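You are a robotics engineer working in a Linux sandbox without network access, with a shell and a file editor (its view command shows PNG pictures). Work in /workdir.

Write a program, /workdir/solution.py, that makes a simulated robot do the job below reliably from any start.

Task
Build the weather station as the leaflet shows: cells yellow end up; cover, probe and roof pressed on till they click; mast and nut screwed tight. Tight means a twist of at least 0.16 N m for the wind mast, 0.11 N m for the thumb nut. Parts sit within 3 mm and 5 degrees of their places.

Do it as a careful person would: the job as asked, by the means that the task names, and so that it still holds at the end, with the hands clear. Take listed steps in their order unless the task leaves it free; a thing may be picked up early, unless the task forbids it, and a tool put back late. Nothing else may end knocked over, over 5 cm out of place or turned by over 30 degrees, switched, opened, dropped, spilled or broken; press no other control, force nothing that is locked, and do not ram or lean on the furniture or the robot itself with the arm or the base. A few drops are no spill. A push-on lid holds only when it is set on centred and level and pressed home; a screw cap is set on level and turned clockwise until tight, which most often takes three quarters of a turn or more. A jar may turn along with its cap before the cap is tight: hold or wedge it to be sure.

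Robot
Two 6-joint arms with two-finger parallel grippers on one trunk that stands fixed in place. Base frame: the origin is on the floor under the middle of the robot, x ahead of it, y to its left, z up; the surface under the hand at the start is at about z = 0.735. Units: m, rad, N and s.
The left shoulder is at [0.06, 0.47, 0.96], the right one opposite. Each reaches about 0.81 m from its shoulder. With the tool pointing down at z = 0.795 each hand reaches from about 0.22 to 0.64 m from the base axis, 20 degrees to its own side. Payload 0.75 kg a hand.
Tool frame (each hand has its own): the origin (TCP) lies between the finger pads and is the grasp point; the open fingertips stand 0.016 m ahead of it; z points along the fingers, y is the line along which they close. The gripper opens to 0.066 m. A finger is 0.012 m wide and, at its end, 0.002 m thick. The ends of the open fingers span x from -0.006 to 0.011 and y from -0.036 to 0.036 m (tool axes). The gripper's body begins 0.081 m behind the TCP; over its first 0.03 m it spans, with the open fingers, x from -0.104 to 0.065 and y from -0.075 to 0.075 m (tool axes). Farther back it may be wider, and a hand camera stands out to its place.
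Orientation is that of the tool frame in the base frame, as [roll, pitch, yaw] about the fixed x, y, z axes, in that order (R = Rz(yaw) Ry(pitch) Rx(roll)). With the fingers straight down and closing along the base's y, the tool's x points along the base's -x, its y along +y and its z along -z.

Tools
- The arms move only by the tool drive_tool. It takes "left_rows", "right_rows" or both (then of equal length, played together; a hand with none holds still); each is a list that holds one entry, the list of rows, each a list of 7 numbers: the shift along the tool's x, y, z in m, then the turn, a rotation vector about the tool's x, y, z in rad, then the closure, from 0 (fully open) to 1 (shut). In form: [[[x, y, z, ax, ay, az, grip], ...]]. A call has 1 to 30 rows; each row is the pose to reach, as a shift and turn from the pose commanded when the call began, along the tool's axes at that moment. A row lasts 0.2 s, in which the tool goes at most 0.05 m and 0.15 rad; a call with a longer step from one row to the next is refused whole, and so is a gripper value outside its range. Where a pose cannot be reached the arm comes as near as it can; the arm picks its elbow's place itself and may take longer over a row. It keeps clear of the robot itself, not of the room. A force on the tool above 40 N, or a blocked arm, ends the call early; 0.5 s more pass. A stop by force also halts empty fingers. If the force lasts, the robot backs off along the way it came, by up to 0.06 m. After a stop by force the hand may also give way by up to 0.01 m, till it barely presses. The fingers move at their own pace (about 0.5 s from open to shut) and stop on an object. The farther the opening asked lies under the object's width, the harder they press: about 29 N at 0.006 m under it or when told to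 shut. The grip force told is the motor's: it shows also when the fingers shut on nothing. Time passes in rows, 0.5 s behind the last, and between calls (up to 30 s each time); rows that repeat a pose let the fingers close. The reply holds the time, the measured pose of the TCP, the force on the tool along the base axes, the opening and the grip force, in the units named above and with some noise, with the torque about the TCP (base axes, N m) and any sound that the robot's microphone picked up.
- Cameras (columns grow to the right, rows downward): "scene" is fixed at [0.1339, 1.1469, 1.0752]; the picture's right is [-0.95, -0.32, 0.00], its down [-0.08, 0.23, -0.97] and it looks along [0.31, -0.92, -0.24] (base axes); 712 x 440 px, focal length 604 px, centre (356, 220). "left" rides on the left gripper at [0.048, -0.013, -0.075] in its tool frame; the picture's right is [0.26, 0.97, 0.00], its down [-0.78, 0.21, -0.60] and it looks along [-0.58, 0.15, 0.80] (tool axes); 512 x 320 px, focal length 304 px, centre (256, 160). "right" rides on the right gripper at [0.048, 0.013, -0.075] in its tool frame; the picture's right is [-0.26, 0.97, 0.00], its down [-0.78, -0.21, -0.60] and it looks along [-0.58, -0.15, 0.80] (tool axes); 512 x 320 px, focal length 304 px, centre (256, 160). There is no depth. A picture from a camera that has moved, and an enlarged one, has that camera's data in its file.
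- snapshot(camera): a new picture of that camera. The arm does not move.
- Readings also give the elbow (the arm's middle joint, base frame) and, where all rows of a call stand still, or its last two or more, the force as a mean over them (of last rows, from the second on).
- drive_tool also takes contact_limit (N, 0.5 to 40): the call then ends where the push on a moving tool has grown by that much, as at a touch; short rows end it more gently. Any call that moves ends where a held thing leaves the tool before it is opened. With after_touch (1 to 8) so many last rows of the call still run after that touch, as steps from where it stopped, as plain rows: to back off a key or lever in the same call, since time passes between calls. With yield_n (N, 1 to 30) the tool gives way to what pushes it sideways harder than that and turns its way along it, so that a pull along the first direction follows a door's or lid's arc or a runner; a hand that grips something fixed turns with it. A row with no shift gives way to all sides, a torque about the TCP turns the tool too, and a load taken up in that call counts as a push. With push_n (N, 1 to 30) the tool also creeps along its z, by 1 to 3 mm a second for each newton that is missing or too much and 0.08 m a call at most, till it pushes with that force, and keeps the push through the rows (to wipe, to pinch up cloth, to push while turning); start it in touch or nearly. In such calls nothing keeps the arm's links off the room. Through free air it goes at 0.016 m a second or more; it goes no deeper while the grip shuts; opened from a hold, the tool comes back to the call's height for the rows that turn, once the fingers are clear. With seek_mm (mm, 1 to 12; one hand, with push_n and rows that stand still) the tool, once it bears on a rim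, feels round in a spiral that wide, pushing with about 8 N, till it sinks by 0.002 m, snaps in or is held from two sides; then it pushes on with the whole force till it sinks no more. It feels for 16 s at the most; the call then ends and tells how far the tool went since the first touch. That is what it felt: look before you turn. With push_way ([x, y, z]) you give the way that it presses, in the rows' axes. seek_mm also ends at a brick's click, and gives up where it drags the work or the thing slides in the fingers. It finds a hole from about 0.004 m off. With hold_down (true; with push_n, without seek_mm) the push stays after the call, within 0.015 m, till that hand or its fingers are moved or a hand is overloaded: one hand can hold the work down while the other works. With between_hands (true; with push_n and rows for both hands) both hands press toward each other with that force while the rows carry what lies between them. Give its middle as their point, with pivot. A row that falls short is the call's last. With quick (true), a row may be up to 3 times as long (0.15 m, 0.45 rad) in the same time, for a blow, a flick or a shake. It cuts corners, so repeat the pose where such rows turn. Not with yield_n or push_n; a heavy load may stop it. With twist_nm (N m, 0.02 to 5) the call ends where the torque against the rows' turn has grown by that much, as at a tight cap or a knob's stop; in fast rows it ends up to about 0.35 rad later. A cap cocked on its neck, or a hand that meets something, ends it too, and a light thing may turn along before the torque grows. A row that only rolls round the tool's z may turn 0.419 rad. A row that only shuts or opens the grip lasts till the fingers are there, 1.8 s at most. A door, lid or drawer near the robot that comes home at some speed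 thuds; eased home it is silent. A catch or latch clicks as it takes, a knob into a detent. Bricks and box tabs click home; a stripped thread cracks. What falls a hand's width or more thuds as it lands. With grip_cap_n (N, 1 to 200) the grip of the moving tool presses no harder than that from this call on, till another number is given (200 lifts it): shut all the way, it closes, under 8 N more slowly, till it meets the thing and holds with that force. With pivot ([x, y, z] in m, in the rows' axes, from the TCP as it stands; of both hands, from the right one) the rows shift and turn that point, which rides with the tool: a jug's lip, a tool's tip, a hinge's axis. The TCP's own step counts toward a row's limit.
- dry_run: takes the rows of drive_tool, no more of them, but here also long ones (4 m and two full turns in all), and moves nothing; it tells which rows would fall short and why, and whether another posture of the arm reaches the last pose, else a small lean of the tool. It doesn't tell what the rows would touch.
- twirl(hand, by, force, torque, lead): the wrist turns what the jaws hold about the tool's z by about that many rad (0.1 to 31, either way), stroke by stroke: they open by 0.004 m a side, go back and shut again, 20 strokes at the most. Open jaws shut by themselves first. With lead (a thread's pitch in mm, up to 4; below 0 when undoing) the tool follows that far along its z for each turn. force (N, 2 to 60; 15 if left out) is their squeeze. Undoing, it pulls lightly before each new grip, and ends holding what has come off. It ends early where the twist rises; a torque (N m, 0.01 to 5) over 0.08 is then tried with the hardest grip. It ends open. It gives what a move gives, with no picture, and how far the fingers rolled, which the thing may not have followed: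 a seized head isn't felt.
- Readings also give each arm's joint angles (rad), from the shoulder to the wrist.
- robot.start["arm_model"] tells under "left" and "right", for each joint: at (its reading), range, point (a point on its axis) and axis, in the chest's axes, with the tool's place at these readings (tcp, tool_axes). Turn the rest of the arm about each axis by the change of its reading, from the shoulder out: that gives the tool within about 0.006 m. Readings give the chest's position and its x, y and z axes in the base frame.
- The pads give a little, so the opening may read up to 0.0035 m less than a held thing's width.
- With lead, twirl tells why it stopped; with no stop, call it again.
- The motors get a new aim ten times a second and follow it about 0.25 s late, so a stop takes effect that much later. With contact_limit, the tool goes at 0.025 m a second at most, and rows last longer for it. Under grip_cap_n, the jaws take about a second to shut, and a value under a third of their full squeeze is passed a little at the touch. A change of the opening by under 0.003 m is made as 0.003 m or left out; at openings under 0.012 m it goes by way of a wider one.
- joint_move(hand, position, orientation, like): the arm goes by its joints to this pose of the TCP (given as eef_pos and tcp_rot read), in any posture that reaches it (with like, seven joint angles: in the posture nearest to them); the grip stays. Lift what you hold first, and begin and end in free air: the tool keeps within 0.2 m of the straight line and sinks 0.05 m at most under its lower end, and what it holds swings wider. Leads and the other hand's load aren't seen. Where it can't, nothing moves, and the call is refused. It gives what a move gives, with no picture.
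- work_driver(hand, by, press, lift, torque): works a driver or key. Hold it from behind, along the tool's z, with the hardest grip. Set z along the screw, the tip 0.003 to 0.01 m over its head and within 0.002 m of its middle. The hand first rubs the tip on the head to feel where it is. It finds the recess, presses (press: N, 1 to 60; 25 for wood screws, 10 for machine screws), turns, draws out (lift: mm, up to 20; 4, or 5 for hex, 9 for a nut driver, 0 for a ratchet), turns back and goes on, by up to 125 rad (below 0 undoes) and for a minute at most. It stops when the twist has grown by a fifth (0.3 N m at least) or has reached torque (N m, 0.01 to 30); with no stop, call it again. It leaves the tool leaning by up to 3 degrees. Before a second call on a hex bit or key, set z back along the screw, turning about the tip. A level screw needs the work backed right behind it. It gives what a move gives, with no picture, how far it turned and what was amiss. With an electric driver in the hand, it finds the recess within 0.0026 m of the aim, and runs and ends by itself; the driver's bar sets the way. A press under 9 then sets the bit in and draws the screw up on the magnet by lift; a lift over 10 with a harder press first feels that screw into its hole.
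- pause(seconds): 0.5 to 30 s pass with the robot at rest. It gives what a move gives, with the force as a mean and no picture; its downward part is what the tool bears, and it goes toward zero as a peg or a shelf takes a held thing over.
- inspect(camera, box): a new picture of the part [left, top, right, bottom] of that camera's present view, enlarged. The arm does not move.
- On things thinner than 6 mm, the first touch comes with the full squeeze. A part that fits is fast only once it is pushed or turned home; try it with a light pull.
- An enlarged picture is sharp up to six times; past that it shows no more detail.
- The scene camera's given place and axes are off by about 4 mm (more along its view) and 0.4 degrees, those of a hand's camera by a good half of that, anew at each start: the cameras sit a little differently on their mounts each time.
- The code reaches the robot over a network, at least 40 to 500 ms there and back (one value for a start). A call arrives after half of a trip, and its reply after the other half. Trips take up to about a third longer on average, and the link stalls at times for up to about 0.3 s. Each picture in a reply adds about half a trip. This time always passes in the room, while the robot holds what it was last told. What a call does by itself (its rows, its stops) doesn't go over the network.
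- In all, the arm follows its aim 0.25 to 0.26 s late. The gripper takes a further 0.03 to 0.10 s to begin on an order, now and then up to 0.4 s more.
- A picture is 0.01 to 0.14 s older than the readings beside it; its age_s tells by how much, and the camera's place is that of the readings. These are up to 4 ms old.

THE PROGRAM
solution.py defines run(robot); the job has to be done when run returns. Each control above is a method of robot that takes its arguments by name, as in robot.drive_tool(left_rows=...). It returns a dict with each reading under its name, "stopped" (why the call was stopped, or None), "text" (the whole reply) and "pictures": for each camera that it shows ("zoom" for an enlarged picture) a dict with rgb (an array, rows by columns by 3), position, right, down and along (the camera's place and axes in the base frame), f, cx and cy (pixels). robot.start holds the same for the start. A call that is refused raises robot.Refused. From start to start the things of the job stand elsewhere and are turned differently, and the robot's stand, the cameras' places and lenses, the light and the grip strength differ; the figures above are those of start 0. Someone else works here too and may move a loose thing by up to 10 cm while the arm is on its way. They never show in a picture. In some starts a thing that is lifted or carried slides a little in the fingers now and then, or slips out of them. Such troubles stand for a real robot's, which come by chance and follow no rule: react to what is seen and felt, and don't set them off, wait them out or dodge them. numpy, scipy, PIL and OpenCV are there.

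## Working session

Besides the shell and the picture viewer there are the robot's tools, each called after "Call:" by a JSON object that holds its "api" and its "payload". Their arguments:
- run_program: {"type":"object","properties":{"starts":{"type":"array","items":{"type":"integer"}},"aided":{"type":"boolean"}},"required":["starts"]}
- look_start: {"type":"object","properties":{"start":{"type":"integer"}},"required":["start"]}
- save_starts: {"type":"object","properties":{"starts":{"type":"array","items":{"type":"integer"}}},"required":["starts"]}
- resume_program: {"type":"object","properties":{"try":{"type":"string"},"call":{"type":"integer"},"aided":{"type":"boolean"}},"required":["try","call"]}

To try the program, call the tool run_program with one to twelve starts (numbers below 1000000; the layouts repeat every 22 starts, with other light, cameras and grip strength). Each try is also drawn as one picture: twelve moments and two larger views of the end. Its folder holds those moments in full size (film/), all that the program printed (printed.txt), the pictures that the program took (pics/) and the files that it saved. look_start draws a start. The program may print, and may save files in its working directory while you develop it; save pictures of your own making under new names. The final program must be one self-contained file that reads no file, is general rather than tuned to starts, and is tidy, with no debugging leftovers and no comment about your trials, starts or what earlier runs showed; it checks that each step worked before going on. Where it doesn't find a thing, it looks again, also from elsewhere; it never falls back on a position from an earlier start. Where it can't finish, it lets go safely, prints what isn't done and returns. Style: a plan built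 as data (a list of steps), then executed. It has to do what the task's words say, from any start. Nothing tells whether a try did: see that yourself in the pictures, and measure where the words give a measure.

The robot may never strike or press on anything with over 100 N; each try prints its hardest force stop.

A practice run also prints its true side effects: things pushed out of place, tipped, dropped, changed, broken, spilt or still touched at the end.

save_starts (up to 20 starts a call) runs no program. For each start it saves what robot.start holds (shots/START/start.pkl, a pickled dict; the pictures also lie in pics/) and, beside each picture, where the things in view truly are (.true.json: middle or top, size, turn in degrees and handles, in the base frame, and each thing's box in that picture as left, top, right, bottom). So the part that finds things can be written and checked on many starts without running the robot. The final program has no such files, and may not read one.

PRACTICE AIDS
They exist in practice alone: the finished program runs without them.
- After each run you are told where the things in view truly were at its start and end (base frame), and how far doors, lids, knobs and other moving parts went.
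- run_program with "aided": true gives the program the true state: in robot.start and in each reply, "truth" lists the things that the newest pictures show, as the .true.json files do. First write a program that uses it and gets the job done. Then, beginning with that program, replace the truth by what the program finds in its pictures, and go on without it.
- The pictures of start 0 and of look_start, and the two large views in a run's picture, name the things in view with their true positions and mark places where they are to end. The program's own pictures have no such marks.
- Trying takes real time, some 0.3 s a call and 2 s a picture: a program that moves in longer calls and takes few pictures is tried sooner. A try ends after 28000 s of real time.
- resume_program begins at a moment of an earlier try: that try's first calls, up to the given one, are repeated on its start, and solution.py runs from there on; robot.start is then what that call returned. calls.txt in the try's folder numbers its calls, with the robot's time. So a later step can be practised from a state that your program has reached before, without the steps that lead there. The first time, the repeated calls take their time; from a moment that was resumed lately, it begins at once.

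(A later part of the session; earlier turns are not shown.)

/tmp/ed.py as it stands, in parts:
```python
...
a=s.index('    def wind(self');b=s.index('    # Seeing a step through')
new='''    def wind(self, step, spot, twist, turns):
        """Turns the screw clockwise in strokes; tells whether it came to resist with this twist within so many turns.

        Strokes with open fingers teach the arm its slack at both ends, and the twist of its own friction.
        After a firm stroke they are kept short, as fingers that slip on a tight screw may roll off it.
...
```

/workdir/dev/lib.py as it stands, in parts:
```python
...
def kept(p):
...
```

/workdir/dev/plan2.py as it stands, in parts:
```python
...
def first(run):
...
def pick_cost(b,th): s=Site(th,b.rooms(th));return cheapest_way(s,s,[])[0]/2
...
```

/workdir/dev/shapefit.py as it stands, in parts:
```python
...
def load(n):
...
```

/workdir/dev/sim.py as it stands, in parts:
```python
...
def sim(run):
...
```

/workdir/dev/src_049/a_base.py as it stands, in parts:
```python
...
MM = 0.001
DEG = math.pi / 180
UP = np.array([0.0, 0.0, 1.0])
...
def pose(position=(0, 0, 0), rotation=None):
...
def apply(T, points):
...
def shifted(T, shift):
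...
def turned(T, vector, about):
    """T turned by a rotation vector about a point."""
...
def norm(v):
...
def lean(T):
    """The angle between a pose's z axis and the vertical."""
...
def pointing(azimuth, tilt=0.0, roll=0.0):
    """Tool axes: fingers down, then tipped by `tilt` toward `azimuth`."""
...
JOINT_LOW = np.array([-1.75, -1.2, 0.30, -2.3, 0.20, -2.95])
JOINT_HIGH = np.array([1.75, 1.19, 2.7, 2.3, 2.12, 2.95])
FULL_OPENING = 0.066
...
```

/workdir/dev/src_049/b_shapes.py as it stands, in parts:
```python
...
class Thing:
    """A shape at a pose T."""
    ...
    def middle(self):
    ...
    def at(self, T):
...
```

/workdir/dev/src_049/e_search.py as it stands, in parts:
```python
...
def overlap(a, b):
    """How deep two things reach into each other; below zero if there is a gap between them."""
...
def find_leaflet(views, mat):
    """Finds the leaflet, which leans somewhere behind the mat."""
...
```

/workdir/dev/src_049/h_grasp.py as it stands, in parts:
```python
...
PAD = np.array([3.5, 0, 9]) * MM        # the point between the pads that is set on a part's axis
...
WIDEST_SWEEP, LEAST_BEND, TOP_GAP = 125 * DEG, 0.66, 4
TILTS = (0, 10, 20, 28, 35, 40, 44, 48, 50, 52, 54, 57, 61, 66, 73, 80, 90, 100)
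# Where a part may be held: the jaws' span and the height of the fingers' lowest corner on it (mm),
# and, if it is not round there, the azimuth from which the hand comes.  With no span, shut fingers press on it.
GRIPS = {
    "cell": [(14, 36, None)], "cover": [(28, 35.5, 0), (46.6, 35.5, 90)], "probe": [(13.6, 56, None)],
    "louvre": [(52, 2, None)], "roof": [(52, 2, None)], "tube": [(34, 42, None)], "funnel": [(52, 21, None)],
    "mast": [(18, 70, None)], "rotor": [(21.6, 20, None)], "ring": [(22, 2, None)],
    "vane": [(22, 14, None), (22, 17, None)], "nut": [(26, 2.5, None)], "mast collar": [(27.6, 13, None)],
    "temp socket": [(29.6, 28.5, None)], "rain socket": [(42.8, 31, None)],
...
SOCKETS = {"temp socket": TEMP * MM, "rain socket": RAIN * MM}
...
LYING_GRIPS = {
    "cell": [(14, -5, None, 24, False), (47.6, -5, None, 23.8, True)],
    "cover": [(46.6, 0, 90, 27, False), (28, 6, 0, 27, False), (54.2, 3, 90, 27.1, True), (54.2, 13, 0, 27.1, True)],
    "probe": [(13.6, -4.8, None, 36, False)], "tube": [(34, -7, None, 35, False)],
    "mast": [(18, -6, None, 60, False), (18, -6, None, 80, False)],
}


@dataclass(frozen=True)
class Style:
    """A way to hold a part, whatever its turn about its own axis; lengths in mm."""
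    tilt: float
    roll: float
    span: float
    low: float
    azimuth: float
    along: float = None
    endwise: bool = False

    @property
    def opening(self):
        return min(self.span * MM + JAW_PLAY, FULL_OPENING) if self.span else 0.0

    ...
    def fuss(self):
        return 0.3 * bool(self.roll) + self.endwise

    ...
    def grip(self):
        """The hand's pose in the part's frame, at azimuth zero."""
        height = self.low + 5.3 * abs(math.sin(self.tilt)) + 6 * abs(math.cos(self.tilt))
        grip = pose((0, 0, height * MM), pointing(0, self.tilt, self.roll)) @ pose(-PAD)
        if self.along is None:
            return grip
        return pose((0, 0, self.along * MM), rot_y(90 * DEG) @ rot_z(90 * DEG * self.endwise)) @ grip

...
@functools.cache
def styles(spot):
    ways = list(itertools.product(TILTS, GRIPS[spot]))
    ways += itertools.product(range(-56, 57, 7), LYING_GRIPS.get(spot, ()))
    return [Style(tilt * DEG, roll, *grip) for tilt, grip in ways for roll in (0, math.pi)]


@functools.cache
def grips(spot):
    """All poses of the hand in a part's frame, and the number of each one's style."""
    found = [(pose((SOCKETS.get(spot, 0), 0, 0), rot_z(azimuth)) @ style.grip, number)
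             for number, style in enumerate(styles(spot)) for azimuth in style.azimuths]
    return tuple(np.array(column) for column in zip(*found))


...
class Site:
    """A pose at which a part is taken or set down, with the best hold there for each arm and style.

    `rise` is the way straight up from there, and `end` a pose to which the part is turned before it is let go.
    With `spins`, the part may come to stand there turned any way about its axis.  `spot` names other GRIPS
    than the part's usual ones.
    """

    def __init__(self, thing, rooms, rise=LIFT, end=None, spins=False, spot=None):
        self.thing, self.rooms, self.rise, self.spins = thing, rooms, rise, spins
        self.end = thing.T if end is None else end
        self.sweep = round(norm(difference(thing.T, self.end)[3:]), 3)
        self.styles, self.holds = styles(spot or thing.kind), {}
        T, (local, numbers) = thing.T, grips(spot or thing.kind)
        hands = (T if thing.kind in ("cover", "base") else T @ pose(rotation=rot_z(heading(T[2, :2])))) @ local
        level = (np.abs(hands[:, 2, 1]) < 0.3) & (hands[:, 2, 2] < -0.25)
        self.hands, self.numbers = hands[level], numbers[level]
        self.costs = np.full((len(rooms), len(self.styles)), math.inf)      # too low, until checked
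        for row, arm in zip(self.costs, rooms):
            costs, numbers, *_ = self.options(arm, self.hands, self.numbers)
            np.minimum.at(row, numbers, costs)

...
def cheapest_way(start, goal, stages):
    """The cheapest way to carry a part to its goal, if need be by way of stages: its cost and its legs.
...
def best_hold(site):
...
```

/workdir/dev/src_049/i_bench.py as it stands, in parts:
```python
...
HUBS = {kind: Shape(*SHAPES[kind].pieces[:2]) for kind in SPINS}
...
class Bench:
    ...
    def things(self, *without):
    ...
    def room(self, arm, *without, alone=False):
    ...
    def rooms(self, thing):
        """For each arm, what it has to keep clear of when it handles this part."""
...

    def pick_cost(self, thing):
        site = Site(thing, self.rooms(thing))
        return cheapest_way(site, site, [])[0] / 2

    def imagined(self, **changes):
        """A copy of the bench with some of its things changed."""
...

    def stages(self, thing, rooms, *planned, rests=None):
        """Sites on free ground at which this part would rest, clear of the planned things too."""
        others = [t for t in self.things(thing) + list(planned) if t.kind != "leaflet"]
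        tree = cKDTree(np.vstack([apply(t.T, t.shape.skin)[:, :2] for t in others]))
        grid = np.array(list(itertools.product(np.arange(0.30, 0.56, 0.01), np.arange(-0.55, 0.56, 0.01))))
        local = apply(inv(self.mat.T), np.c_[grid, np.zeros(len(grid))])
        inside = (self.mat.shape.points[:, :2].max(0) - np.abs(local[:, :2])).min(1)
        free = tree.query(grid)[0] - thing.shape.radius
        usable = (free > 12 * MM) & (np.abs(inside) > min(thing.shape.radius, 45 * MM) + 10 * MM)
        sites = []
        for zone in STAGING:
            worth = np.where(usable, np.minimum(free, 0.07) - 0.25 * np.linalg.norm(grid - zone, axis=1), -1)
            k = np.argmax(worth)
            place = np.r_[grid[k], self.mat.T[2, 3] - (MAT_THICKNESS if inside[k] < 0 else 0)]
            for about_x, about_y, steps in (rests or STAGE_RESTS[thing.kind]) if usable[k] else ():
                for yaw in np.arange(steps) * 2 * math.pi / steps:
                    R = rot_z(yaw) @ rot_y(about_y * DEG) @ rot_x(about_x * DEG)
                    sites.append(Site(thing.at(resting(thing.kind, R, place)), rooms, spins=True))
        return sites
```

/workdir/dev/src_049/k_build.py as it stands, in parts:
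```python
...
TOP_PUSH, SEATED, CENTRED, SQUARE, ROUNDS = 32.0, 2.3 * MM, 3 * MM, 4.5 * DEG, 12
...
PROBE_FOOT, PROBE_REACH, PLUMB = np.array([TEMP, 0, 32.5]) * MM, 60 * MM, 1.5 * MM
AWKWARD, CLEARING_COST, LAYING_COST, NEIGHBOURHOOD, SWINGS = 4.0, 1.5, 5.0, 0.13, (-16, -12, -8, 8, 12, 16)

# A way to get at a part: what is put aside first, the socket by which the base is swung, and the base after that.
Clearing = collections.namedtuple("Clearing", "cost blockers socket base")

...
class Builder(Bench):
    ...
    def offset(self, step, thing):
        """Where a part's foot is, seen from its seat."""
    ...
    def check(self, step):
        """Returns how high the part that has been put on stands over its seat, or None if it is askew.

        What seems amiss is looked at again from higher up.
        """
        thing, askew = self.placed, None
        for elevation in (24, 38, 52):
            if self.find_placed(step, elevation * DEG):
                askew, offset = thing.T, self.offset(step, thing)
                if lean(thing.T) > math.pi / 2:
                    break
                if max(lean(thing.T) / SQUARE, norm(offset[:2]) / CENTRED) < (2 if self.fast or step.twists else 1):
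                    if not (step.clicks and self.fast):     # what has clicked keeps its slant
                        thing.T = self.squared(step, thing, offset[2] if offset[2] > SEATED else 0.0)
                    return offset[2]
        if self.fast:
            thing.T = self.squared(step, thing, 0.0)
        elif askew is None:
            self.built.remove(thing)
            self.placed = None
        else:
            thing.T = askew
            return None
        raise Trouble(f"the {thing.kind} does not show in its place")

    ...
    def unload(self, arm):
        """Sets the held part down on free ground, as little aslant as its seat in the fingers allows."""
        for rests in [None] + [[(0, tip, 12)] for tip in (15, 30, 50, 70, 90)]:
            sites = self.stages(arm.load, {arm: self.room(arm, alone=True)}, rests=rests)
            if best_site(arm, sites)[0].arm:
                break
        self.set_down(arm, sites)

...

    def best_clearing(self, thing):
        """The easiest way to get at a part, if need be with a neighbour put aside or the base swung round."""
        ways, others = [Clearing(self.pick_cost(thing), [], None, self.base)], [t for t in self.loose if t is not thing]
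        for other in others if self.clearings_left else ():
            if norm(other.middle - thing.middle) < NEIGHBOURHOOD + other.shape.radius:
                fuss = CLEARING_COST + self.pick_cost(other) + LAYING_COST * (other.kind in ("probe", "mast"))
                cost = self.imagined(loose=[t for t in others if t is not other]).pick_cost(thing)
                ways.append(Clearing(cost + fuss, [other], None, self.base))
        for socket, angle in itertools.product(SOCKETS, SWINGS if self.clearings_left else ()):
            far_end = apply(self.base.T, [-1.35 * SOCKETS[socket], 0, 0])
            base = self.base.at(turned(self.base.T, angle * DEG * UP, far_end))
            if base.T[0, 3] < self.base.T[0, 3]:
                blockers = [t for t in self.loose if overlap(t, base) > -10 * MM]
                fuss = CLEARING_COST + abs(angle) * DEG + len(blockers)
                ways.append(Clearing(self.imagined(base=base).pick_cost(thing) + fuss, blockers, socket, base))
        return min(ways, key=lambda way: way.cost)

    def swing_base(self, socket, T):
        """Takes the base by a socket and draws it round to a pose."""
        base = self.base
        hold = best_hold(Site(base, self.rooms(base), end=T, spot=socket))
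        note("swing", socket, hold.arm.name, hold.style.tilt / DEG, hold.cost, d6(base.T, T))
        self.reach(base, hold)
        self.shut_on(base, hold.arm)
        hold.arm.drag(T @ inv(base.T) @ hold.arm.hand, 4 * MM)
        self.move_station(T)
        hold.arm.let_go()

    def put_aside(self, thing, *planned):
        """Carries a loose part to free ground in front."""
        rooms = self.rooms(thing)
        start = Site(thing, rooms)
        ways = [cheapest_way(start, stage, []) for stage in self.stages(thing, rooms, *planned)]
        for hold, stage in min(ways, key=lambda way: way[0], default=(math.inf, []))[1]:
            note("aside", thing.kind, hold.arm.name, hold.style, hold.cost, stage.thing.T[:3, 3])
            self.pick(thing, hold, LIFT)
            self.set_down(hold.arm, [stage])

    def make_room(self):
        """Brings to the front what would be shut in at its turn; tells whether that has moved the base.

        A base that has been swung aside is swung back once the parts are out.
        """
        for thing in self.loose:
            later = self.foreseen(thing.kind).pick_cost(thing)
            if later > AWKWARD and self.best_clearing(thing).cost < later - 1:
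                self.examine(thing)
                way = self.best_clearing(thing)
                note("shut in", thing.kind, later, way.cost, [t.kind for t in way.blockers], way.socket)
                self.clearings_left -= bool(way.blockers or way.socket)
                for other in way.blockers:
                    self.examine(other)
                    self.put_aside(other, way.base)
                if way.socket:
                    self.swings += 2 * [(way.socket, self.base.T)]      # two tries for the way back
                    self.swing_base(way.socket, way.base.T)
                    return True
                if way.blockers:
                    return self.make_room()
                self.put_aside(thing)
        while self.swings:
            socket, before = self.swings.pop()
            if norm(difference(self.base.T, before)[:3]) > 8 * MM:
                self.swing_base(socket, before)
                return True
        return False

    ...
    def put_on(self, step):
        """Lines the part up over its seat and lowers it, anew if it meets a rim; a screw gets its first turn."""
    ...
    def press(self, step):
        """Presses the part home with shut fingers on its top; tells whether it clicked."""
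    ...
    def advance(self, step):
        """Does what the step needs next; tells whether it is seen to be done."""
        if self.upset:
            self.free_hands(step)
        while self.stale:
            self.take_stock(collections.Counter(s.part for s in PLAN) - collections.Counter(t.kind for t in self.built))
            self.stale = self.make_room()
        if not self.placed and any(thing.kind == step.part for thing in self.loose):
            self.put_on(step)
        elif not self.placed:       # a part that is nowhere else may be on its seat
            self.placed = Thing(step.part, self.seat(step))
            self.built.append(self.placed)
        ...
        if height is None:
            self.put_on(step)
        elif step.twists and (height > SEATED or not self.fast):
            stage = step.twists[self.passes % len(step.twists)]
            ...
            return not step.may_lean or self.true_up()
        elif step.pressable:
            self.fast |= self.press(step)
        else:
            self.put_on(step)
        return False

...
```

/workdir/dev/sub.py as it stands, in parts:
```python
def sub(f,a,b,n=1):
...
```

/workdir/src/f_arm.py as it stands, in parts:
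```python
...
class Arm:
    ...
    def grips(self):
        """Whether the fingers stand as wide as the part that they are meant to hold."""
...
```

```bash
cd /workdir && export OMP_NUM_THREADS=1 OPENBLAS_NUM_THREADS=1 && python3 - <<'E'
import pickle,glob,numpy as np
s=pickle.load(open(sorted(glob.glob('shots/*/start.pkl'))[0],'rb'))
print(s['arm_model']['left']['range'])
E
cat > dev/e52.py <<'E'
exec(open('dev/plan2.py').read())
for r in sorted(glob.glob('runs/04[89]_*')):
    b=first(r[5:]);print(r,*[np.round(a.errors[:6],3) for a in b.arms])
E
python3 dev/e52.py; cat > dev/e53.py <<'E'
exec(open('dev/plan2.py').read())
b=load(sorted(glob.glob('runs/049_start116/ck1???.pkl'))[0]);t=[x for x in b.loose if x.kind=='louvre'][0]
g0=grips('louvre')
def run(short,high):
    global grips
    JOINT_HIGH[1]=high
    L,n=g0;d=L[:,:3,2]*[1,1,0];d/=np.maximum(np.linalg.norm(d,axis=1),1e-9)[:,None]
    L=shifted(L,-short*MM*d);grips=lambda spot:(L,n)
    print('short',short,'high',high)
    for y in np.arange(.22,.56,.03):
        row=''
        for x in np.arange(.68,.83,.01):
            t.T=pose((x,y,b.mat.T[2,3]-(.009 if x>.705 else 0)));c=b.pick_cost(t) if all(overlap(t,o)<-2*MM for o in b.things(t)) else -1
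            row+=' #' if c<0 else ' .' if c==math.inf else f' {min(c,9):.0f}'
        print(f'{y:.2f}',row,flush=True)
for a in((0,1.19),(0,1.235),(10,1.19),(10,1.235),(15,1.235)):run(*a)
E
python3 dev/e53.py
```

```text
[[-3.05433, 3.05433], [-1.81514, 1.22173], [0.0, 0.0], [0.03491, 3.10669], [-3.05433, 3.05433], [-1.8326, 2.19911], [-3.05433, 3.05433]]
runs/048_start107 [ 0.    0.    0.   -0.03  0.02 -0.04] [-0.01 -0.   -0.01  0.01  0.06  0.05]
runs/048_start110 [-0.01 -0.   -0.01  0.05  0.04  0.04] [ 0.02  0.   -0.01 -0.06  0.01  0.06]
runs/048_start111 [ 0.01 -0.01 -0.   -0.03  0.02 -0.1 ] [ 0.   -0.   -0.01 -0.01  0.01  0.06]
runs/048_start118 [ 0.    0.   -0.01  0.01 -0.    0.02] [-0.   -0.01 -0.01  0.02 -0.    0.01]
runs/048_start119 [ 0.03  0.   -0.   -0.09 -0.01  0.04] [-0.   -0.    0.01  0.02 -0.04  0.04]
runs/048_start120 [ 0.01  0.   -0.   -0.03  0.03 -0.04] [ 0.01  0.    0.01  0.   -0.01 -0.02]
runs/048_start122 [-0.03  0.01 -0.01  0.07 -0.05 -0.07] [ 0.   -0.   -0.   -0.04  0.   -0.03]
runs/048_start125 [ 0.01 -0.01 -0.   -0.04 -0.01 -0.01] [-0.01  0.   -0.01  0.01  0.01 -0.06]
runs/048_start128 [ 0.02  0.   -0.   -0.04  0.03  0.02] [ 0.03  0.01 -0.01 -0.07 -0.01  0.01]
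runs/048_start92 [-0.02 -0.   -0.    0.05 -0.    0.04] [-0.01  0.    0.01  0.03 -0.    0.04]
runs/048_start93 [ 0.01  0.   -0.   -0.02 -0.02  0.07] [ 0.02  0.   -0.01 -0.05  0.   -0.07]
runs/048_start99 [ 0.01 -0.01  0.01 -0.03  0.   -0.05] [ 0.    0.   -0.   -0.   -0.   -0.03]
runs/049_start112 [-0.    0.01 -0.    0.04  0.04 -0.01] [-0.02  0.01  0.01  0.09 -0.01  0.02]
runs/049_start113 [-0.01  0.01 -0.    0.04 -0.    0.02] [-0.01 -0.    0.    0.02  0.01 -0.01]
runs/049_start114 [-0.02 -0.   -0.    0.05 -0.    0.04] [-0.01 -0.    0.01  0.03 -0.    0.04]
runs/049_start116 [ 0.   -0.01  0.   -0.01 -0.01 -0.  ] [-0.02 -0.01  0.    0.06 -0.   -0.02]
runs/049_start117 [ 0.01  0.    0.01 -0.    0.06 -0.02] [ 0.02 -0.01  0.   -0.02 -0.01  0.03]
runs/049_start123 [ 0.02  0.   -0.   -0.03 -0.   -0.05] [ 0.02 -0.01  0.   -0.04 -0.04 -0.04]
runs/049_start124 [-0.01 -0.01 -0.    0.03 -0.03 -0.01] [-0.04 -0.01  0.    0.12 -0.    0.05]
runs/049_start126 [ 0.02 -0.   -0.   -0.04  0.04  0.01] [-0.01  0.01 -0.    0.06 -0.02  0.07]
runs/049_start140 [ 0.   -0.   -0.    0.01 -0.    0.02] [-0.   -0.01 -0.01  0.02 -0.    0.02]
runs/049_start141 [ 0.04 -0.   -0.   -0.09 -0.01  0.04] [-0.    0.01  0.    0.02 -0.04  0.04]
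runs/049_start20 [-0.02 -0.   -0.01  0.08  0.01  0.01] [-0.    0.    0.01  0.01 -0.02 -0.  ]
runs/049_start21 [-0.01  0.    0.   -0.   -0.04 -0.  ] [-0.02 -0.   -0.    0.03  0.01  0.  ]
short 0 high 1.19
0.22  1 1 2 # # # # # # . . . . . .
0.25  1 1 # # # # # # # . . . . . .
0.28  1 1 # # # # # # # . . . . . .
0.31  1 1 1 2 2 2 4 . . . . . . . .
0.34  1 1 1 1 1 2 2 4 4 6 . . . . .
0.37  1 1 1 1 1 2 2 2 3 3 7 . . . .
0.40  1 1 1 1 1 1 1 2 2 3 4 . . . .
0.43  1 1 1 1 1 1 1 2 2 2 4 . . . .
0.46  0 1 1 1 1 1 1 1 2 2 5 . . . .
0.49  0 1 1 1 1 1 1 1 2 2 5 . . . .
0.52  0 1 1 1 1 1 1 2 2 2 3 . . . .
0.55  0 1 1 1 1 1 1 2 2 3 4 . . . .
short 0 high 1.235
0.22  1 1 2 # # # # # # . . . . . .
0.25  1 1 # # # # # # # . . . . . .
0.28  1 1 # # # # # # # . . . . . .
0.31  1 1 1 1 2 2 3 4 . . . . . . .
0.34  1 1 1 1 1 1 2 2 2 3 4 . . . .
0.37  1 1 1 1 1 1 2 2 2 2 4 . . . .
0.40  1 1 1 1 1 1 1 1 2 2 3 6 . . .
0.43  1 0 1 1 1 1 1 1 2 2 2 4 . . .
0.46  0 0 1 1 1 1 1 1 2 2 2 4 . . .
0.49  0 0 0 1 1 1 1 1 2 2 2 4 . . .
0.52  0 0 0 1 1 1 1 1 2 2 3 3 . . .
0.55  0 0 1 1 1 1 1 1 2 2 3 4 . . .
short 10 high 1.19
0.22  1 1 1 # # # # # # . . . . . .
0.25  1 1 # # # # # # # . . . . . .
0.28  1 1 # # # # # # # . . . . . .
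0.31  1 1 1 . 2 2 2 3 5 . . . . . .
0.34  1 1 1 . 1 1 2 2 4 4 6 . . . .
0.37  0 1 1 . 1 1 2 2 2 3 3 7 . . .
0.40  0 1 1 . 1 1 1 1 2 2 3 4 . . .
0.43  0 1 1 . 1 1 1 1 2 2 2 4 . . .
0.46  0 0 1 1 1 1 1 1 1 2 2 5 . . .
0.49  0 0 1 1 1 1 1 1 1 2 2 5 . . .
0.52  0 0 1 1 1 1 1 1 2 2 2 3 . . .
0.55  0 0 1 1 1 1 1 1 2 2 3 4 . . .
short 10 high 1.235
0.22  1 1 1 # # # # # # . . . . . .
0.25  1 1 # # # # # # # . . . . . .
0.28  1 1 # # # # # # # . . . . . .
0.31  1 1 1 . 1 2 2 3 4 4 . . . . .
0.34  1 1 1 . 1 1 2 2 2 2 3 4 . . .
0.37  0 1 1 . 1 1 1 2 2 2 2 4 . . .
0.40  0 1 1 . 1 1 1 1 1 2 2 3 6 . .
0.43  0 1 0 . 1 1 1 1 1 2 2 2 4 . .
0.46  0 0 0 1 1 1 1 1 1 2 2 2 4 . .
0.49  0 0 0 1 1 1 1 1 1 2 2 2 4 . .
0.52  0 0 0 1 1 1 1 1 1 2 2 3 3 . .
0.55  0 0 0 1 1 1 1 1 1 2 2 3 4 . .
short 15 high 1.235
0.22  1 1 1 # # # # # # . . . . . .
0.25  1 1 # # # # # # # . . . . . .
0.28  3 1 # # # # # # # . . . . . .
0.31  3 1 1 . 2 1 2 2 3 4 5 . . . .
0.34  3 0 1 . 2 1 1 2 2 3 2 4 . . .
0.37  1 0 1 . 2 1 1 1 2 2 2 2 4 . .
0.40  0 0 1 . 2 1 1 1 1 2 2 2 4 . .
0.43  0 0 0 . 2 1 1 1 1 1 2 2 3 . .
0.46  0 0 0 2 1 1 1 1 1 1 2 2 3 6 .
0.49  0 0 0 1 1 1 1 1 1 1 2 2 3 6 .
0.52  0 0 0 1 1 1 1 1 1 1 2 2 3 5 .
0.55  0 0 0 1 1 1 1 1 1 2 2 2 3 . .
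```

```bash
cd /workdir && export OMP_NUM_THREADS=1 OPENBLAS_NUM_THREADS=1
grep -n "def pointing" -A4 src/a_base.py; grep -n "Style(\|styles(\|grips(\|stages(\|pick_cost(" src/*.py dev/harness.py dev/x_common.py | cut -c1-170; cat > /tmp/p.py <<'E'
exec(open('dev/sub.py').read())
sub('a','[1.75, 1.19, 2.7,','[1.75, 1.205, 2.7,')
sub('h','''    "mast": [(18, -6, None, 60, False), (18, -6, None, 80, False)],
}
''','''    "mast": [(18, -6, None, 60, False), (18, -6, None, 80, False)],
}
# For a part that is barely within reach: how far the pads stop short of its middle (mm), and the grip as above.
TIP_GRIPS = {
    "cell": [(6, 14, 41, None)], "louvre": [(7, 52, 2, None), (14, 50, 2, None), (18, 47, 2, None)],
    "cover": [(18, 46.6, 5, 90, 27, False), (18, 28, 14, 0, 27, False), (16, 54.2, 5, 90, 27.1, True),
              (9, 54.2, 15, 0, 27.1, True)],
    "roof": [(7, 52, 4, None), (14, 50, 4, None), (18, 47, 4, None)], "tube": [(10, 34, 60, None)],
    "funnel": [(7, 52, 24, None), (14, 50, 24, None)], "rotor": [(8, 21.6, 22, None)], "ring": [(8, 22, 2, None)],
    "vane": [(8, 22, 17, None)], "nut": [(9, 26, 6, None)],
}
''')
sub('h','''    roll: float
    span: float''','''    roll: float
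    short: float
    span: float''')
sub('h','return 0.3 * bool(self.roll) + self.endwise','return 0.3 * bool(self.roll) + self.endwise + 0.01 * self.short ** 2')
sub('h','''        grip = pose((0, 0, height * MM), pointing(0, self.tilt, self.roll)) @ pose(-PAD)
''','''        pads = np.array([-math.copysign(self.short, self.tilt), 0, height]) * MM
        grip = pose(pads, pointing(0, self.tilt, self.roll)) @ pose(-PAD)
''')
sub('h','''def styles(spot):
    ways = list(itertools.product(TILTS, GRIPS[spot]))
    ways += itertools.product(range(-56, 57, 7), LYING_GRIPS.get(spot, ()))
    return [Style(tilt * DEG, roll, *grip) for tilt, grip in ways for roll in (0, math.pi)]
''','''def styles(spot, by_tips):
    ways = TIP_GRIPS[spot] if by_tips else [(0, *grip) for grip in GRIPS[spot] + LYING_GRIPS.get(spot, [])]
    return [Style(tilt * DEG, roll, *way) for way in ways
            for tilt in (TILTS if len(way) == 4 else LYING_TILTS) for roll in (0, math.pi)]
''')
sub('h','73, 80, 90, 100)\n','73, 80, 90, 100)\nLYING_TILTS = range(-56, 57, 7)\n')
sub('h','def grips(spot):','def grips(spot, by_tips):')
sub('h','enumerate(styles(spot))','enumerate(styles(spot, by_tips))')
sub('h','''    than the part's usual ones.
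''','''    than the part's usual ones, and `by_tips` its TIP_GRIPS.
''')
sub('h','spins=False, spot=None):','spins=False, spot=None, by_tips=False):')
sub('h','styles(spot or thing.kind), {}','styles(spot or thing.kind, by_tips), {}')
sub('h','grips(spot or thing.kind)','grips(spot or thing.kind, by_tips)')
sub('i','''    def pick_cost(self, thing):
        site = Site(thing, self.rooms(thing))
''','''    def pick_cost(self, thing, by_tips=False):
        site = Site(thing, self.rooms(thing), by_tips=by_tips)
''')
sub('i','*planned, rests=None):','*planned, rests=None, by_tips=False):')
sub('i','rooms, spins=True))','rooms, spins=True, by_tips=by_tips))')
sub('k','''            sites = self.stages(arm.load, {arm: self.room(arm, alone=True)}, rests=rests)
''','''            sites = self.stages(arm.load, rooms, rests=rests, by_tips=by_tips)
''')
sub('k','''        for rests in [None] + [[''','''        rooms, by_tips = {arm: self.room(arm, alone=True)}, bool(arm.engaged.style.short)
        for rests in [None] + [[''')
sub('k','''# A way to get at a part: what is put aside first, the socket by which the base is swung, and the base after that.
Clearing = collections.namedtuple("Clearing", "cost blockers socket base")''','''# A way to get at a part: what is put aside first, the socket by which the base is swung, the base after that,
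# and whether only the fingertips then reach the part.
Clearing = collections.namedtuple("Clearing", "cost blockers socket base by_tips")''')
s=open('src/k_build.py').read()
a=s.index('    def best_clearing');b=s.index('    def swing_base')
s=s[:a]+'''    def clearings(self, thing):
        """What may help to get at a part: nothing, a neighbour put aside, or the base swung round.

        Yields the trouble of each, what is put aside, the socket by which the base is swung, and the bench after it.
        """
        yield 0.0, [], None, self
        for other in self.loose if self.clearings_left else ():
            if other is not thing and norm(other.middle - thing.middle) < NEIGHBOURHOOD + other.shape.radius:
                fuss = CLEARING_COST + self.pick_cost(other) + LAYING_COST * (other.kind in ("probe", "mast"))
                yield fuss, [other], None, self.imagined(loose=[t for t in self.loose if t is not other])
        for socket, angle in itertools.product(SOCKETS, SWINGS if self.clearings_left else ()):
            far_end = apply(self.base.T, [-1.35 * SOCKETS[socket], 0, 0])
            base = self.base.at(turned(self.base.T, angle * DEG * UP, far_end))
            if base.T[0, 3] < self.base.T[0, 3]:
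                blockers = [t for t in self.loose if overlap(t, base) > -10 * MM]
                yield CLEARING_COST + abs(angle) * DEG + len(blockers), blockers, socket, self.imagined(base=base)

    def best_clearing(self, thing, by_tips=False):
        """The easiest way to get at a part; the fingertips alone take it only if there is no other."""
        best = min((Clearing(fuss + bench.pick_cost(thing, by_tips), blockers, socket, bench.base, by_tips)
                    for fuss, blockers, socket, bench in self.clearings(thing)), key=lambda way: way.cost)
        if best.cost == math.inf and not by_tips and thing.kind in TIP_GRIPS:
            return self.best_clearing(thing, by_tips=True)
        return best

'''+s[b:]
open('src/k_build.py','w').write(s)
sub('k','''    def put_aside(self, thing, *planned):''','''    def put_aside(self, thing, *planned, by_tips=False):''')
sub('k','''        start = Site(thing, rooms)
        ways = [cheapest_way(start, stage, []) for stage in self.stages(thing, rooms, *planned)]''','''        start = Site(thing, rooms, by_tips=by_tips)
        ways = [cheapest_way(start, stage, []) for stage in self.stages(thing, rooms, *planned, by_tips=by_tips)]''')
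sub('k','''                self.put_aside(thing)
''','''                self.put_aside(thing, by_tips=way.by_tips)
''')
sub('k','[t.kind for t in way.blockers], way.socket)','[t.kind for t in way.blockers], way.socket, way.by_tips)')
sub('k','''        """Returns how high the part that has been put on stands over its seat, or None if it is askew.
''','''        """Returns how high the part that has been put on stands over its seat, or None if it has to be put on anew.
''')
sub('k','''                if max(lean(thing.T) / SQUARE, norm(offset[:2]) / CENTRED) < (2 if self.fast or step.twists else 1):
''','''                stuck = offset[2] >= SEATED and not (step.pressable or step.twists)
                amiss = max(lean(thing.T) / SQUARE, norm(offset[:2]) / CENTRED)
                if not stuck and amiss < (2 if self.fast or step.twists else 1):
''')
sub('k','''        elif step.pressable:
            self.fast |= self.press(step)
        else:
            self.put_on(step)
''','''        else:
            self.fast |= self.press(step)
''')
E
python3 /tmp/p.py; sed -n 1,200p dev/harness.py | grep -n "def restore" -A22; grep -n "def drive" -A25 dev/x_common.py dev/harness.py
```

```text
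121:def pointing(azimuth, tilt=0.0, roll=0.0):
122-    """Tool axes: fingers down, then tipped by `tilt` toward `azimuth`."""
123-    return rot_z(azimuth) @ rot_y(math.pi - tilt) @ rot_z(roll)
124-
125-
src/f_arm.py:237:    def grips(self):
src/h_grasp.py:65:def styles(spot):
src/h_grasp.py:68:    return [Style(tilt * DEG, roll, *grip) for tilt, grip in ways for roll in (0, math.pi)]
src/h_grasp.py:72:def grips(spot):
src/h_grasp.py:75:             for number, style in enumerate(styles(spot)) for azimuth in style.azimuths]
src/h_grasp.py:116:        self.styles, self.holds = styles(spot or thing.kind), {}
src/h_grasp.py:117:        T, (local, numbers) = thing.T, grips(spot or thing.kind)
src/h_grasp.py:211:        cost, legs = cheapest_way(start, goal, stages())
src/i_bench.py:77:    def pick_cost(self, thing):
src/i_bench.py:210:    def stages(self, thing, rooms, *planned, rests=None):
src/k_build.py:246:            sites = self.stages(arm.load, {arm: self.room(arm, alone=True)}, rests=rests)
src/k_build.py:254:        thing = min(candidates, key=lambda thing: max(self.pick_cost(thing), AWKWARD) + norm(self.offset(step, thing)))
src/k_build.py:262:            hold, site = first_leg(Site(thing, rooms, rise), goal, lambda: self.stages(thing, rooms))
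src/k_build.py:283:        ways, others = [Clearing(self.pick_cost(thing), [], None, self.base)], [t for t in self.loose if t is not thing]
src/k_build.py:286:                fuss = CLEARING_COST + self.pick_cost(other) + LAYING_COST * (other.kind in ("probe", "mast"))
src/k_build.py:287:                cost = self.imagined(loose=[t for t in others if t is not other]).pick_cost(thing)
src/k_build.py:295:                ways.append(Clearing(self.imagined(base=base).pick_cost(thing) + fuss, blockers, socket, base))
src/k_build.py:313:        ways = [cheapest_way(start, stage, []) for stage in self.stages(thing, rooms, *planned)]
src/k_build.py:325:            later = self.foreseen(thing.kind).pick_cost(thing)
33:def restore(s,robot,cls=None):
34-    cls=cls or globals().get('Builder',Bench);b=cls.__new__(cls);ths=[Thing(k,T) for k,T,_ in s['things']]
35-    for t,(_,_,e) in zip(ths,s['things']): t.__dict__.update(e)
36-    b.mat,b.base=ths[:2];b.fixtures,b.built,b.loose=[[ths[i] for i in s[k]] for k in('fix','built','loose')];b.chance=np.random.default_rng(0);b.arms=[]
37-    for t in b.built: t.shape=HUBS.get(t.kind,t.shape)
38-    for d in s['arms']:
39-        a=Arm.__new__(Arm);a.clicked=a.adrift=False;a.engaged=None;a.drift=99;a.__dict__.update(d);a.adopt(np.r_[a.errors,np.zeros(17)][:17]);a.robot=robot;a.load=None if d['load'] is None else ths[d['load']];b.arms.append(a)
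40-    b.arms[0].other,b.arms[1].other=b.arms[::-1];b.placed=None;b.swings=[];b.clearings_left=5;b.passes=0;b.fast=b.upset=b.stale=False;b.surveyed=True;b.mishaps=(Trouble,robot.Refused) if robot else Trouble
41-    return b
42-def checkpoint(b,tag=''):
43-    pickle.dump(state(b),open(f'ck{PX.n}.pkl','wb'));say(f'== checkpoint {PX.n} {tag} real={time.time()-T0:.0f} cpu={time.process_time():.0f} sim={PX.clock:.0f}')
44-T0=time.time()
45-def overlay(v,ths,scene,g=.65):
46-    im=(255*(np.clip(v.rgb*v.gain,0,255)/255.)**g).astype(np.uint8)
47-    for th in ths:
48-        if v.depth(th.middle)<.03:continue
49-        P,N,I=outline(v,th,in_line(v.eye,th,scene),70 if th.kind!='base' else 300)
50-        for u in v.project(P): cv2.circle(im,(int(u[0]*16-8),int(u[1]*16-8)),14,(0,255,0) if th is ths[0] else (255,0,255),-1,shift=4)
51-    return im
52-def keep(tag,views,ths,scene):
53-    ims=[cv2.resize(overlay(v,ths,scene),(640,400),interpolation=cv2.INTER_AREA) for v in views]
54-    Image.fromarray(np.hstack(ims)).save(f'o{PX.n:04d}_{tag}.jpg',quality=88)
55-    pickle.dump(([(cv2.imencode('.png',v.rgb)[1],v.f,v.centre,v.T,np.packbits(v.free),v.gain) for v in views],[(t.kind,t.T,round(t.shape.solids[0].points[:,1].min()*2e3) if t.kind=='hand' else None) for t in ths+[t for t in scene if t not in ths]],len(ths)),open(f'o{PX.n:04d}_{tag}.pkl','wb'))
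dev/x_common.py:7:def drive(robot,steps):
dev/x_common.py-8-    b=begin(robot)
dev/x_common.py-9-    try:
dev/x_common.py-10-        for step in steps:
dev/x_common.py-11-            say('#### step',PLAN.index(step),step.part)
dev/x_common.py-12-            if not b.carry_out(step): say('GAVE UP',step.part);print('GAVE UP',step.part);break
dev/x_common.py-13-            checkpoint(b,'done '+step.part)
dev/x_common.py-14-        else: say('ALL DONE');print('ALL DONE')
dev/x_common.py-15-        b.withdraw(step)
dev/x_common.py-16-    except Exception: say(traceback.format_exc());print(traceback.format_exc()[-600:])
dev/x_common.py-17-_survey=Bench.survey
dev/x_common.py-18-def _kept_survey(self):
dev/x_common.py-19-    V=_survey(self)
dev/x_common.py-20-    if self.base: pickle.dump(([(cv2.imencode('.png',v.rgb)[1],v.f,v.centre,v.T,np.packbits(v.free),v.gain) for v in V],[],0),open(f'survey{PX.n}.pkl','wb'))
dev/x_common.py-21-    return V
dev/x_common.py-22-Bench.survey=_kept_survey
dev/x_common.py-23-DROPS={}
dev/x_common.py-24-_carry=Builder.carry;_dice=np.random.default_rng(max(START,0))
dev/x_common.py-25-def _clumsy(self,arm,sites):
dev/x_common.py-26-    if DROPS.get(arm.load.kind) and sites[0].rise!=LIFT:
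dev/x_common.py-27-        DROPS[arm.load.kind]-=1;play=arm.play;share=_dice.uniform(.15,.85)
dev/x_common.py-28-        arm.play=lambda aims:play(aims[:max(1,int(len(aims)*share))])
dev/x_common.py-29-        try:_carry(self,arm,sites)
dev/x_common.py-30-        finally: del arm.play
dev/x_common.py-31-        arm.bias[:]=0;say('FORCED DROP',share,mm(arm.load.T[:3,3]));arm.open_to(arm.engaged.style.opening);arm.open_to(arm.engaged.style.opening);raise Trouble('dropped')
dev/x_common.py-32-    return _carry(self,arm,sites)
```

```bash
cd /workdir && export OMP_NUM_THREADS=1 OPENBLAS_NUM_THREADS=1 && cat > /tmp/p.py <<'E'
exec(open('dev/sub.py').read())
s=open('src/k_build.py').read()
a=s.index('    def best_clearing');b=s.index('    def swing_base')
s=s[:a]+'''    def best_clearing(self, thing):
        """The easiest way to get at a part; to take it with the fingertips alone is the last resort."""
        ways = []
        for fuss, blockers, socket, bench in self.clearings(thing):
            for by_tips in {False, thing.kind in TIP_GRIPS}:
                cost = fuss + bench.pick_cost(thing, by_tips) + TIP_COST * by_tips
                ways.append(Clearing(cost, blockers, socket, bench.base, by_tips))
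        return min(ways, key=lambda way: way.cost)

'''+s[b:]
open('src/k_build.py','w').write(s)
sub('k','''AWKWARD, CLEARING_COST, LAYING_COST, NEIGHBOURHOOD, SWINGS = 4.0, 1.5, 5.0, 0.13, (-16, -12, -8, 8, 12, 16)
''','''AWKWARD, CLEARING_COST, LAYING_COST, TIP_COST = 4.0, 1.5, 5.0, 20.0
NEIGHBOURHOOD, SWINGS = 0.13, (-16, -12, -8, 8, 12, 16)
''')
sub('k','(height > SEATED or not self.fast)','(height >= SEATED or not self.fast)')
E
python3 /tmp/p.py; cat > dev/e54.py <<'E'
exec(open('dev/sim.py').read())
def tell(name,b,t):
    w=b.best_clearing(t);r=min(norm((t.middle-a.shoulder)[:2]) for a in b.arms);h=''
    if w.cost<math.inf:
        c=b.imagined(base=w.base,loose=[u for u in b.loose if u not in w.blockers]);s=best_hold(Site(t,c.rooms(t),by_tips=w.by_tips));h=f'{s.arm.name} tilt {s.style.tilt/DEG:.0f} short {s.style.short} roll {s.style.roll:.0f}'
    print(name,t.kind,t.middle[:2].round(3),f'r={r:.3f}','STUCK' if w.cost==math.inf else f'cleared {w.cost:.1f} {[u.kind for u in w.blockers]} {w.socket} {h}',flush=True)
def cases():
    b=load('runs/049_start116/ck643.pkl');yield '116',b,[x for x in b.loose if x.kind=='louvre'][0]
    b=load('runs/047_start96/ck1071.pkl');V,_,_=kept('runs/047_start96/survey1071.pkl');b.fixtures[-1]=find_leaflet(V,b.mat);b.loose=[x for x in b.loose if x.kind!='louvre']+[Thing('louvre',pose((.766,.305,.7355)))];yield '96',b,b.loose[-1]
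    for ck in 288,485,994:
        b=load(f'runs/048_start119/ck{ck}.pkl');yield f'119/{ck}',b,min([x for x in b.loose if x.kind=='louvre'],key=lambda x:x.middle[1])
    for f in sorted(glob.glob('dev/stuck*.pkl')):
        for run,built,loose,t in pickle.load(open(f,'rb')):
            b=sim(run);b.built=[Thing(k,T,HUBS.get(k)) for k,T in built];t=Thing(*t);b.loose=[Thing(*x) for x in loose]+[t];yield run,b,t
if sys.argv[0].endswith('e54.py'):
    for c in cases():tell(*c)
E
time python3 dev/e54.py
```

```text
116 louvre [0.78 0.33] r=0.738 cleared 26.7 [] None left tilt 44 short 18 roll 0
96 louvre [0.77 0.3 ] r=0.725 cleared 26.5 [] None left tilt 40 short 14 roll 0
119/288 louvre [ 0.64 -0.03] r=0.726 STUCK
119/485 louvre [ 0.64 -0.03] r=0.728 STUCK
119/994 louvre [ 0.64 -0.03] r=0.728 STUCK
044_start67 ring [ 0.62 -0.05] r=0.703 cleared 25.1 [] None right tilt 44 short 8 roll 0
044_start67 ring [ 0.63 -0.04] r=0.715 STUCK
046_start70 vane [0.67 0.01] r=0.767 STUCK
046_start71 vane [0.65 0.01] r=0.748 cleared 29.7 ['louvre', 'louvre'] temp socket left tilt 54 short 8 roll 0
046_start74 louvre [0.79 0.35] r=0.736 cleared 24.1 [] None left tilt 66 short 7 roll 0
046_start74 vane [ 0.68 -0.01] r=0.767 STUCK
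044_start75 louvre [0.63 0.01] r=0.727 cleared 30.6 ['vane'] rain socket left tilt 40 short 18 roll 0
044_start75 rotor [ 0.78 -0.24] r=0.760 STUCK
046_start77 cover [0.82 0.43] r=0.758 STUCK
046_start77 cover [0.78 0.46] r=0.715 STUCK
046_start79 louvre [0.62 0.13] r=0.658 STUCK
046_start79 louvre [0.64 0.14] r=0.670 STUCK
046_start79 louvre [0.67 0.1 ] r=0.708 STUCK
046_start79 louvre [0.65 0.09] r=0.699 STUCK
046_start79 louvre [0.65 0.13] r=0.685 STUCK
047_start102 cover [0.8  0.29] r=0.759 STUCK
044_start81 louvre [0.8  0.53] r=0.741 cleared 25.1 [] None left tilt 61 short 14 roll 0
044_start82 cover [0.82 0.47] r=0.756 STUCK
044_start82 rotor [ 0.82 -0.34] r=0.775 STUCK
real	1m10.667s
user	1m10.564s
sys	0m0.072s
```

```bash
cd /workdir && export OMP_NUM_THREADS=1 OPENBLAS_NUM_THREADS=1 && cat > dev/e55.py <<'E'
exec(open('dev/e54.py').read())
for name,b,t in cases():
    if t.middle[0]>.7 or name in('116','96'):continue
    out=[]
    for socket,angle in [('temp socket',a) for a in(0,8,16,22,28)]+[('rain socket',a) for a in(-8,-16,-22,-28)]:
        base=b.base.at(turned(b.base.T,angle*DEG*UP,apply(b.base.T,[-1.35*SOCKETS[socket],0,0])))
        out.append(f"{socket[0]}{angle}:"+'/'.join(f"{min(b.imagined(base=base,loose=L).pick_cost(t,k)+10*k for k in (False,True)):.0f}".replace('inf','-') for L in(b.loose,[t])))
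    print(name,t.kind,t.middle[:2].round(3),len(b.built),' '.join(out),flush=True)
E
time python3 dev/e55.py
```

```text
119/288 louvre [ 0.64 -0.03] 0 t0:-/- t8:-/- t16:-/- t22:-/- t28:-/- r-8:-/16 r-16:-/6 r-22:-/5 r-28:-/5
119/485 louvre [ 0.64 -0.03] 0 t0:-/- t8:-/- t16:-/- t22:-/- t28:-/- r-8:-/18 r-16:-/15 r-22:-/5 r-28:-/5
119/994 louvre [ 0.64 -0.03] 7 t0:-/- t8:-/- t16:-/- t22:-/- t28:-/- r-8:-/17 r-16:-/6 r-22:-/6 r-28:-/6
044_start67 ring [ 0.62 -0.05] 13 t0:15/15 t8:15/15 t16:15/15 t22:15/15 t28:15/15 r-8:15/15 r-16:15/15 r-22:15/15 r-28:15/15
044_start67 ring [ 0.63 -0.04] 13 t0:-/- t8:-/- t16:-/- t22:-/- t28:-/- r-8:-/- r-16:-/- r-22:-/- r-28:-/-
046_start70 vane [0.67 0.01] 0 t0:-/- t8:-/- t16:-/- t22:-/- t28:-/- r-8:-/- r-16:-/- r-22:-/- r-28:-/-
046_start71 vane [0.65 0.01] 0 t0:-/- t8:-/- t16:16/16 t22:16/16 t28:16/16 r-8:-/- r-16:-/- r-22:-/- r-28:-/-
046_start74 vane [ 0.68 -0.01] 0 t0:-/- t8:-/- t16:-/- t22:-/- t28:-/- r-8:-/- r-16:-/- r-22:-/- r-28:-/-
044_start75 louvre [0.63 0.01] 0 t0:-/- t8:-/- t16:-/- t22:18/18 t28:16/16 r-8:-/- r-16:18/18 r-22:5/5 r-28:3/3
046_start79 louvre [0.62 0.13] 7 t0:-/- t8:-/- t16:-/- t22:-/- t28:-/- r-8:-/- r-16:-/- r-22:-/- r-28:-/-
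046_start79 louvre [0.64 0.14] 7 t0:-/- t8:-/- t16:-/- t22:-/- t28:-/- r-8:-/- r-16:-/- r-22:-/- r-28:-/-
046_start79 louvre [0.67 0.1 ] 7 t0:-/- t8:-/- t16:-/- t22:-/- t28:-/- r-8:-/- r-16:-/- r-22:-/- r-28:-/-
046_start79 louvre [0.65 0.09] 7 t0:-/- t8:-/- t16:-/- t22:-/- t28:-/- r-8:-/- r-16:-/- r-22:-/- r-28:-/-
046_start79 louvre [0.65 0.13] 7 t0:-/- t8:-/- t16:-/- t22:-/- t28:-/- r-8:-/- r-16:-/- r-22:-/- r-28:-/-
real	2m4.979s
user	2m4.918s
sys	0m0.036s
```

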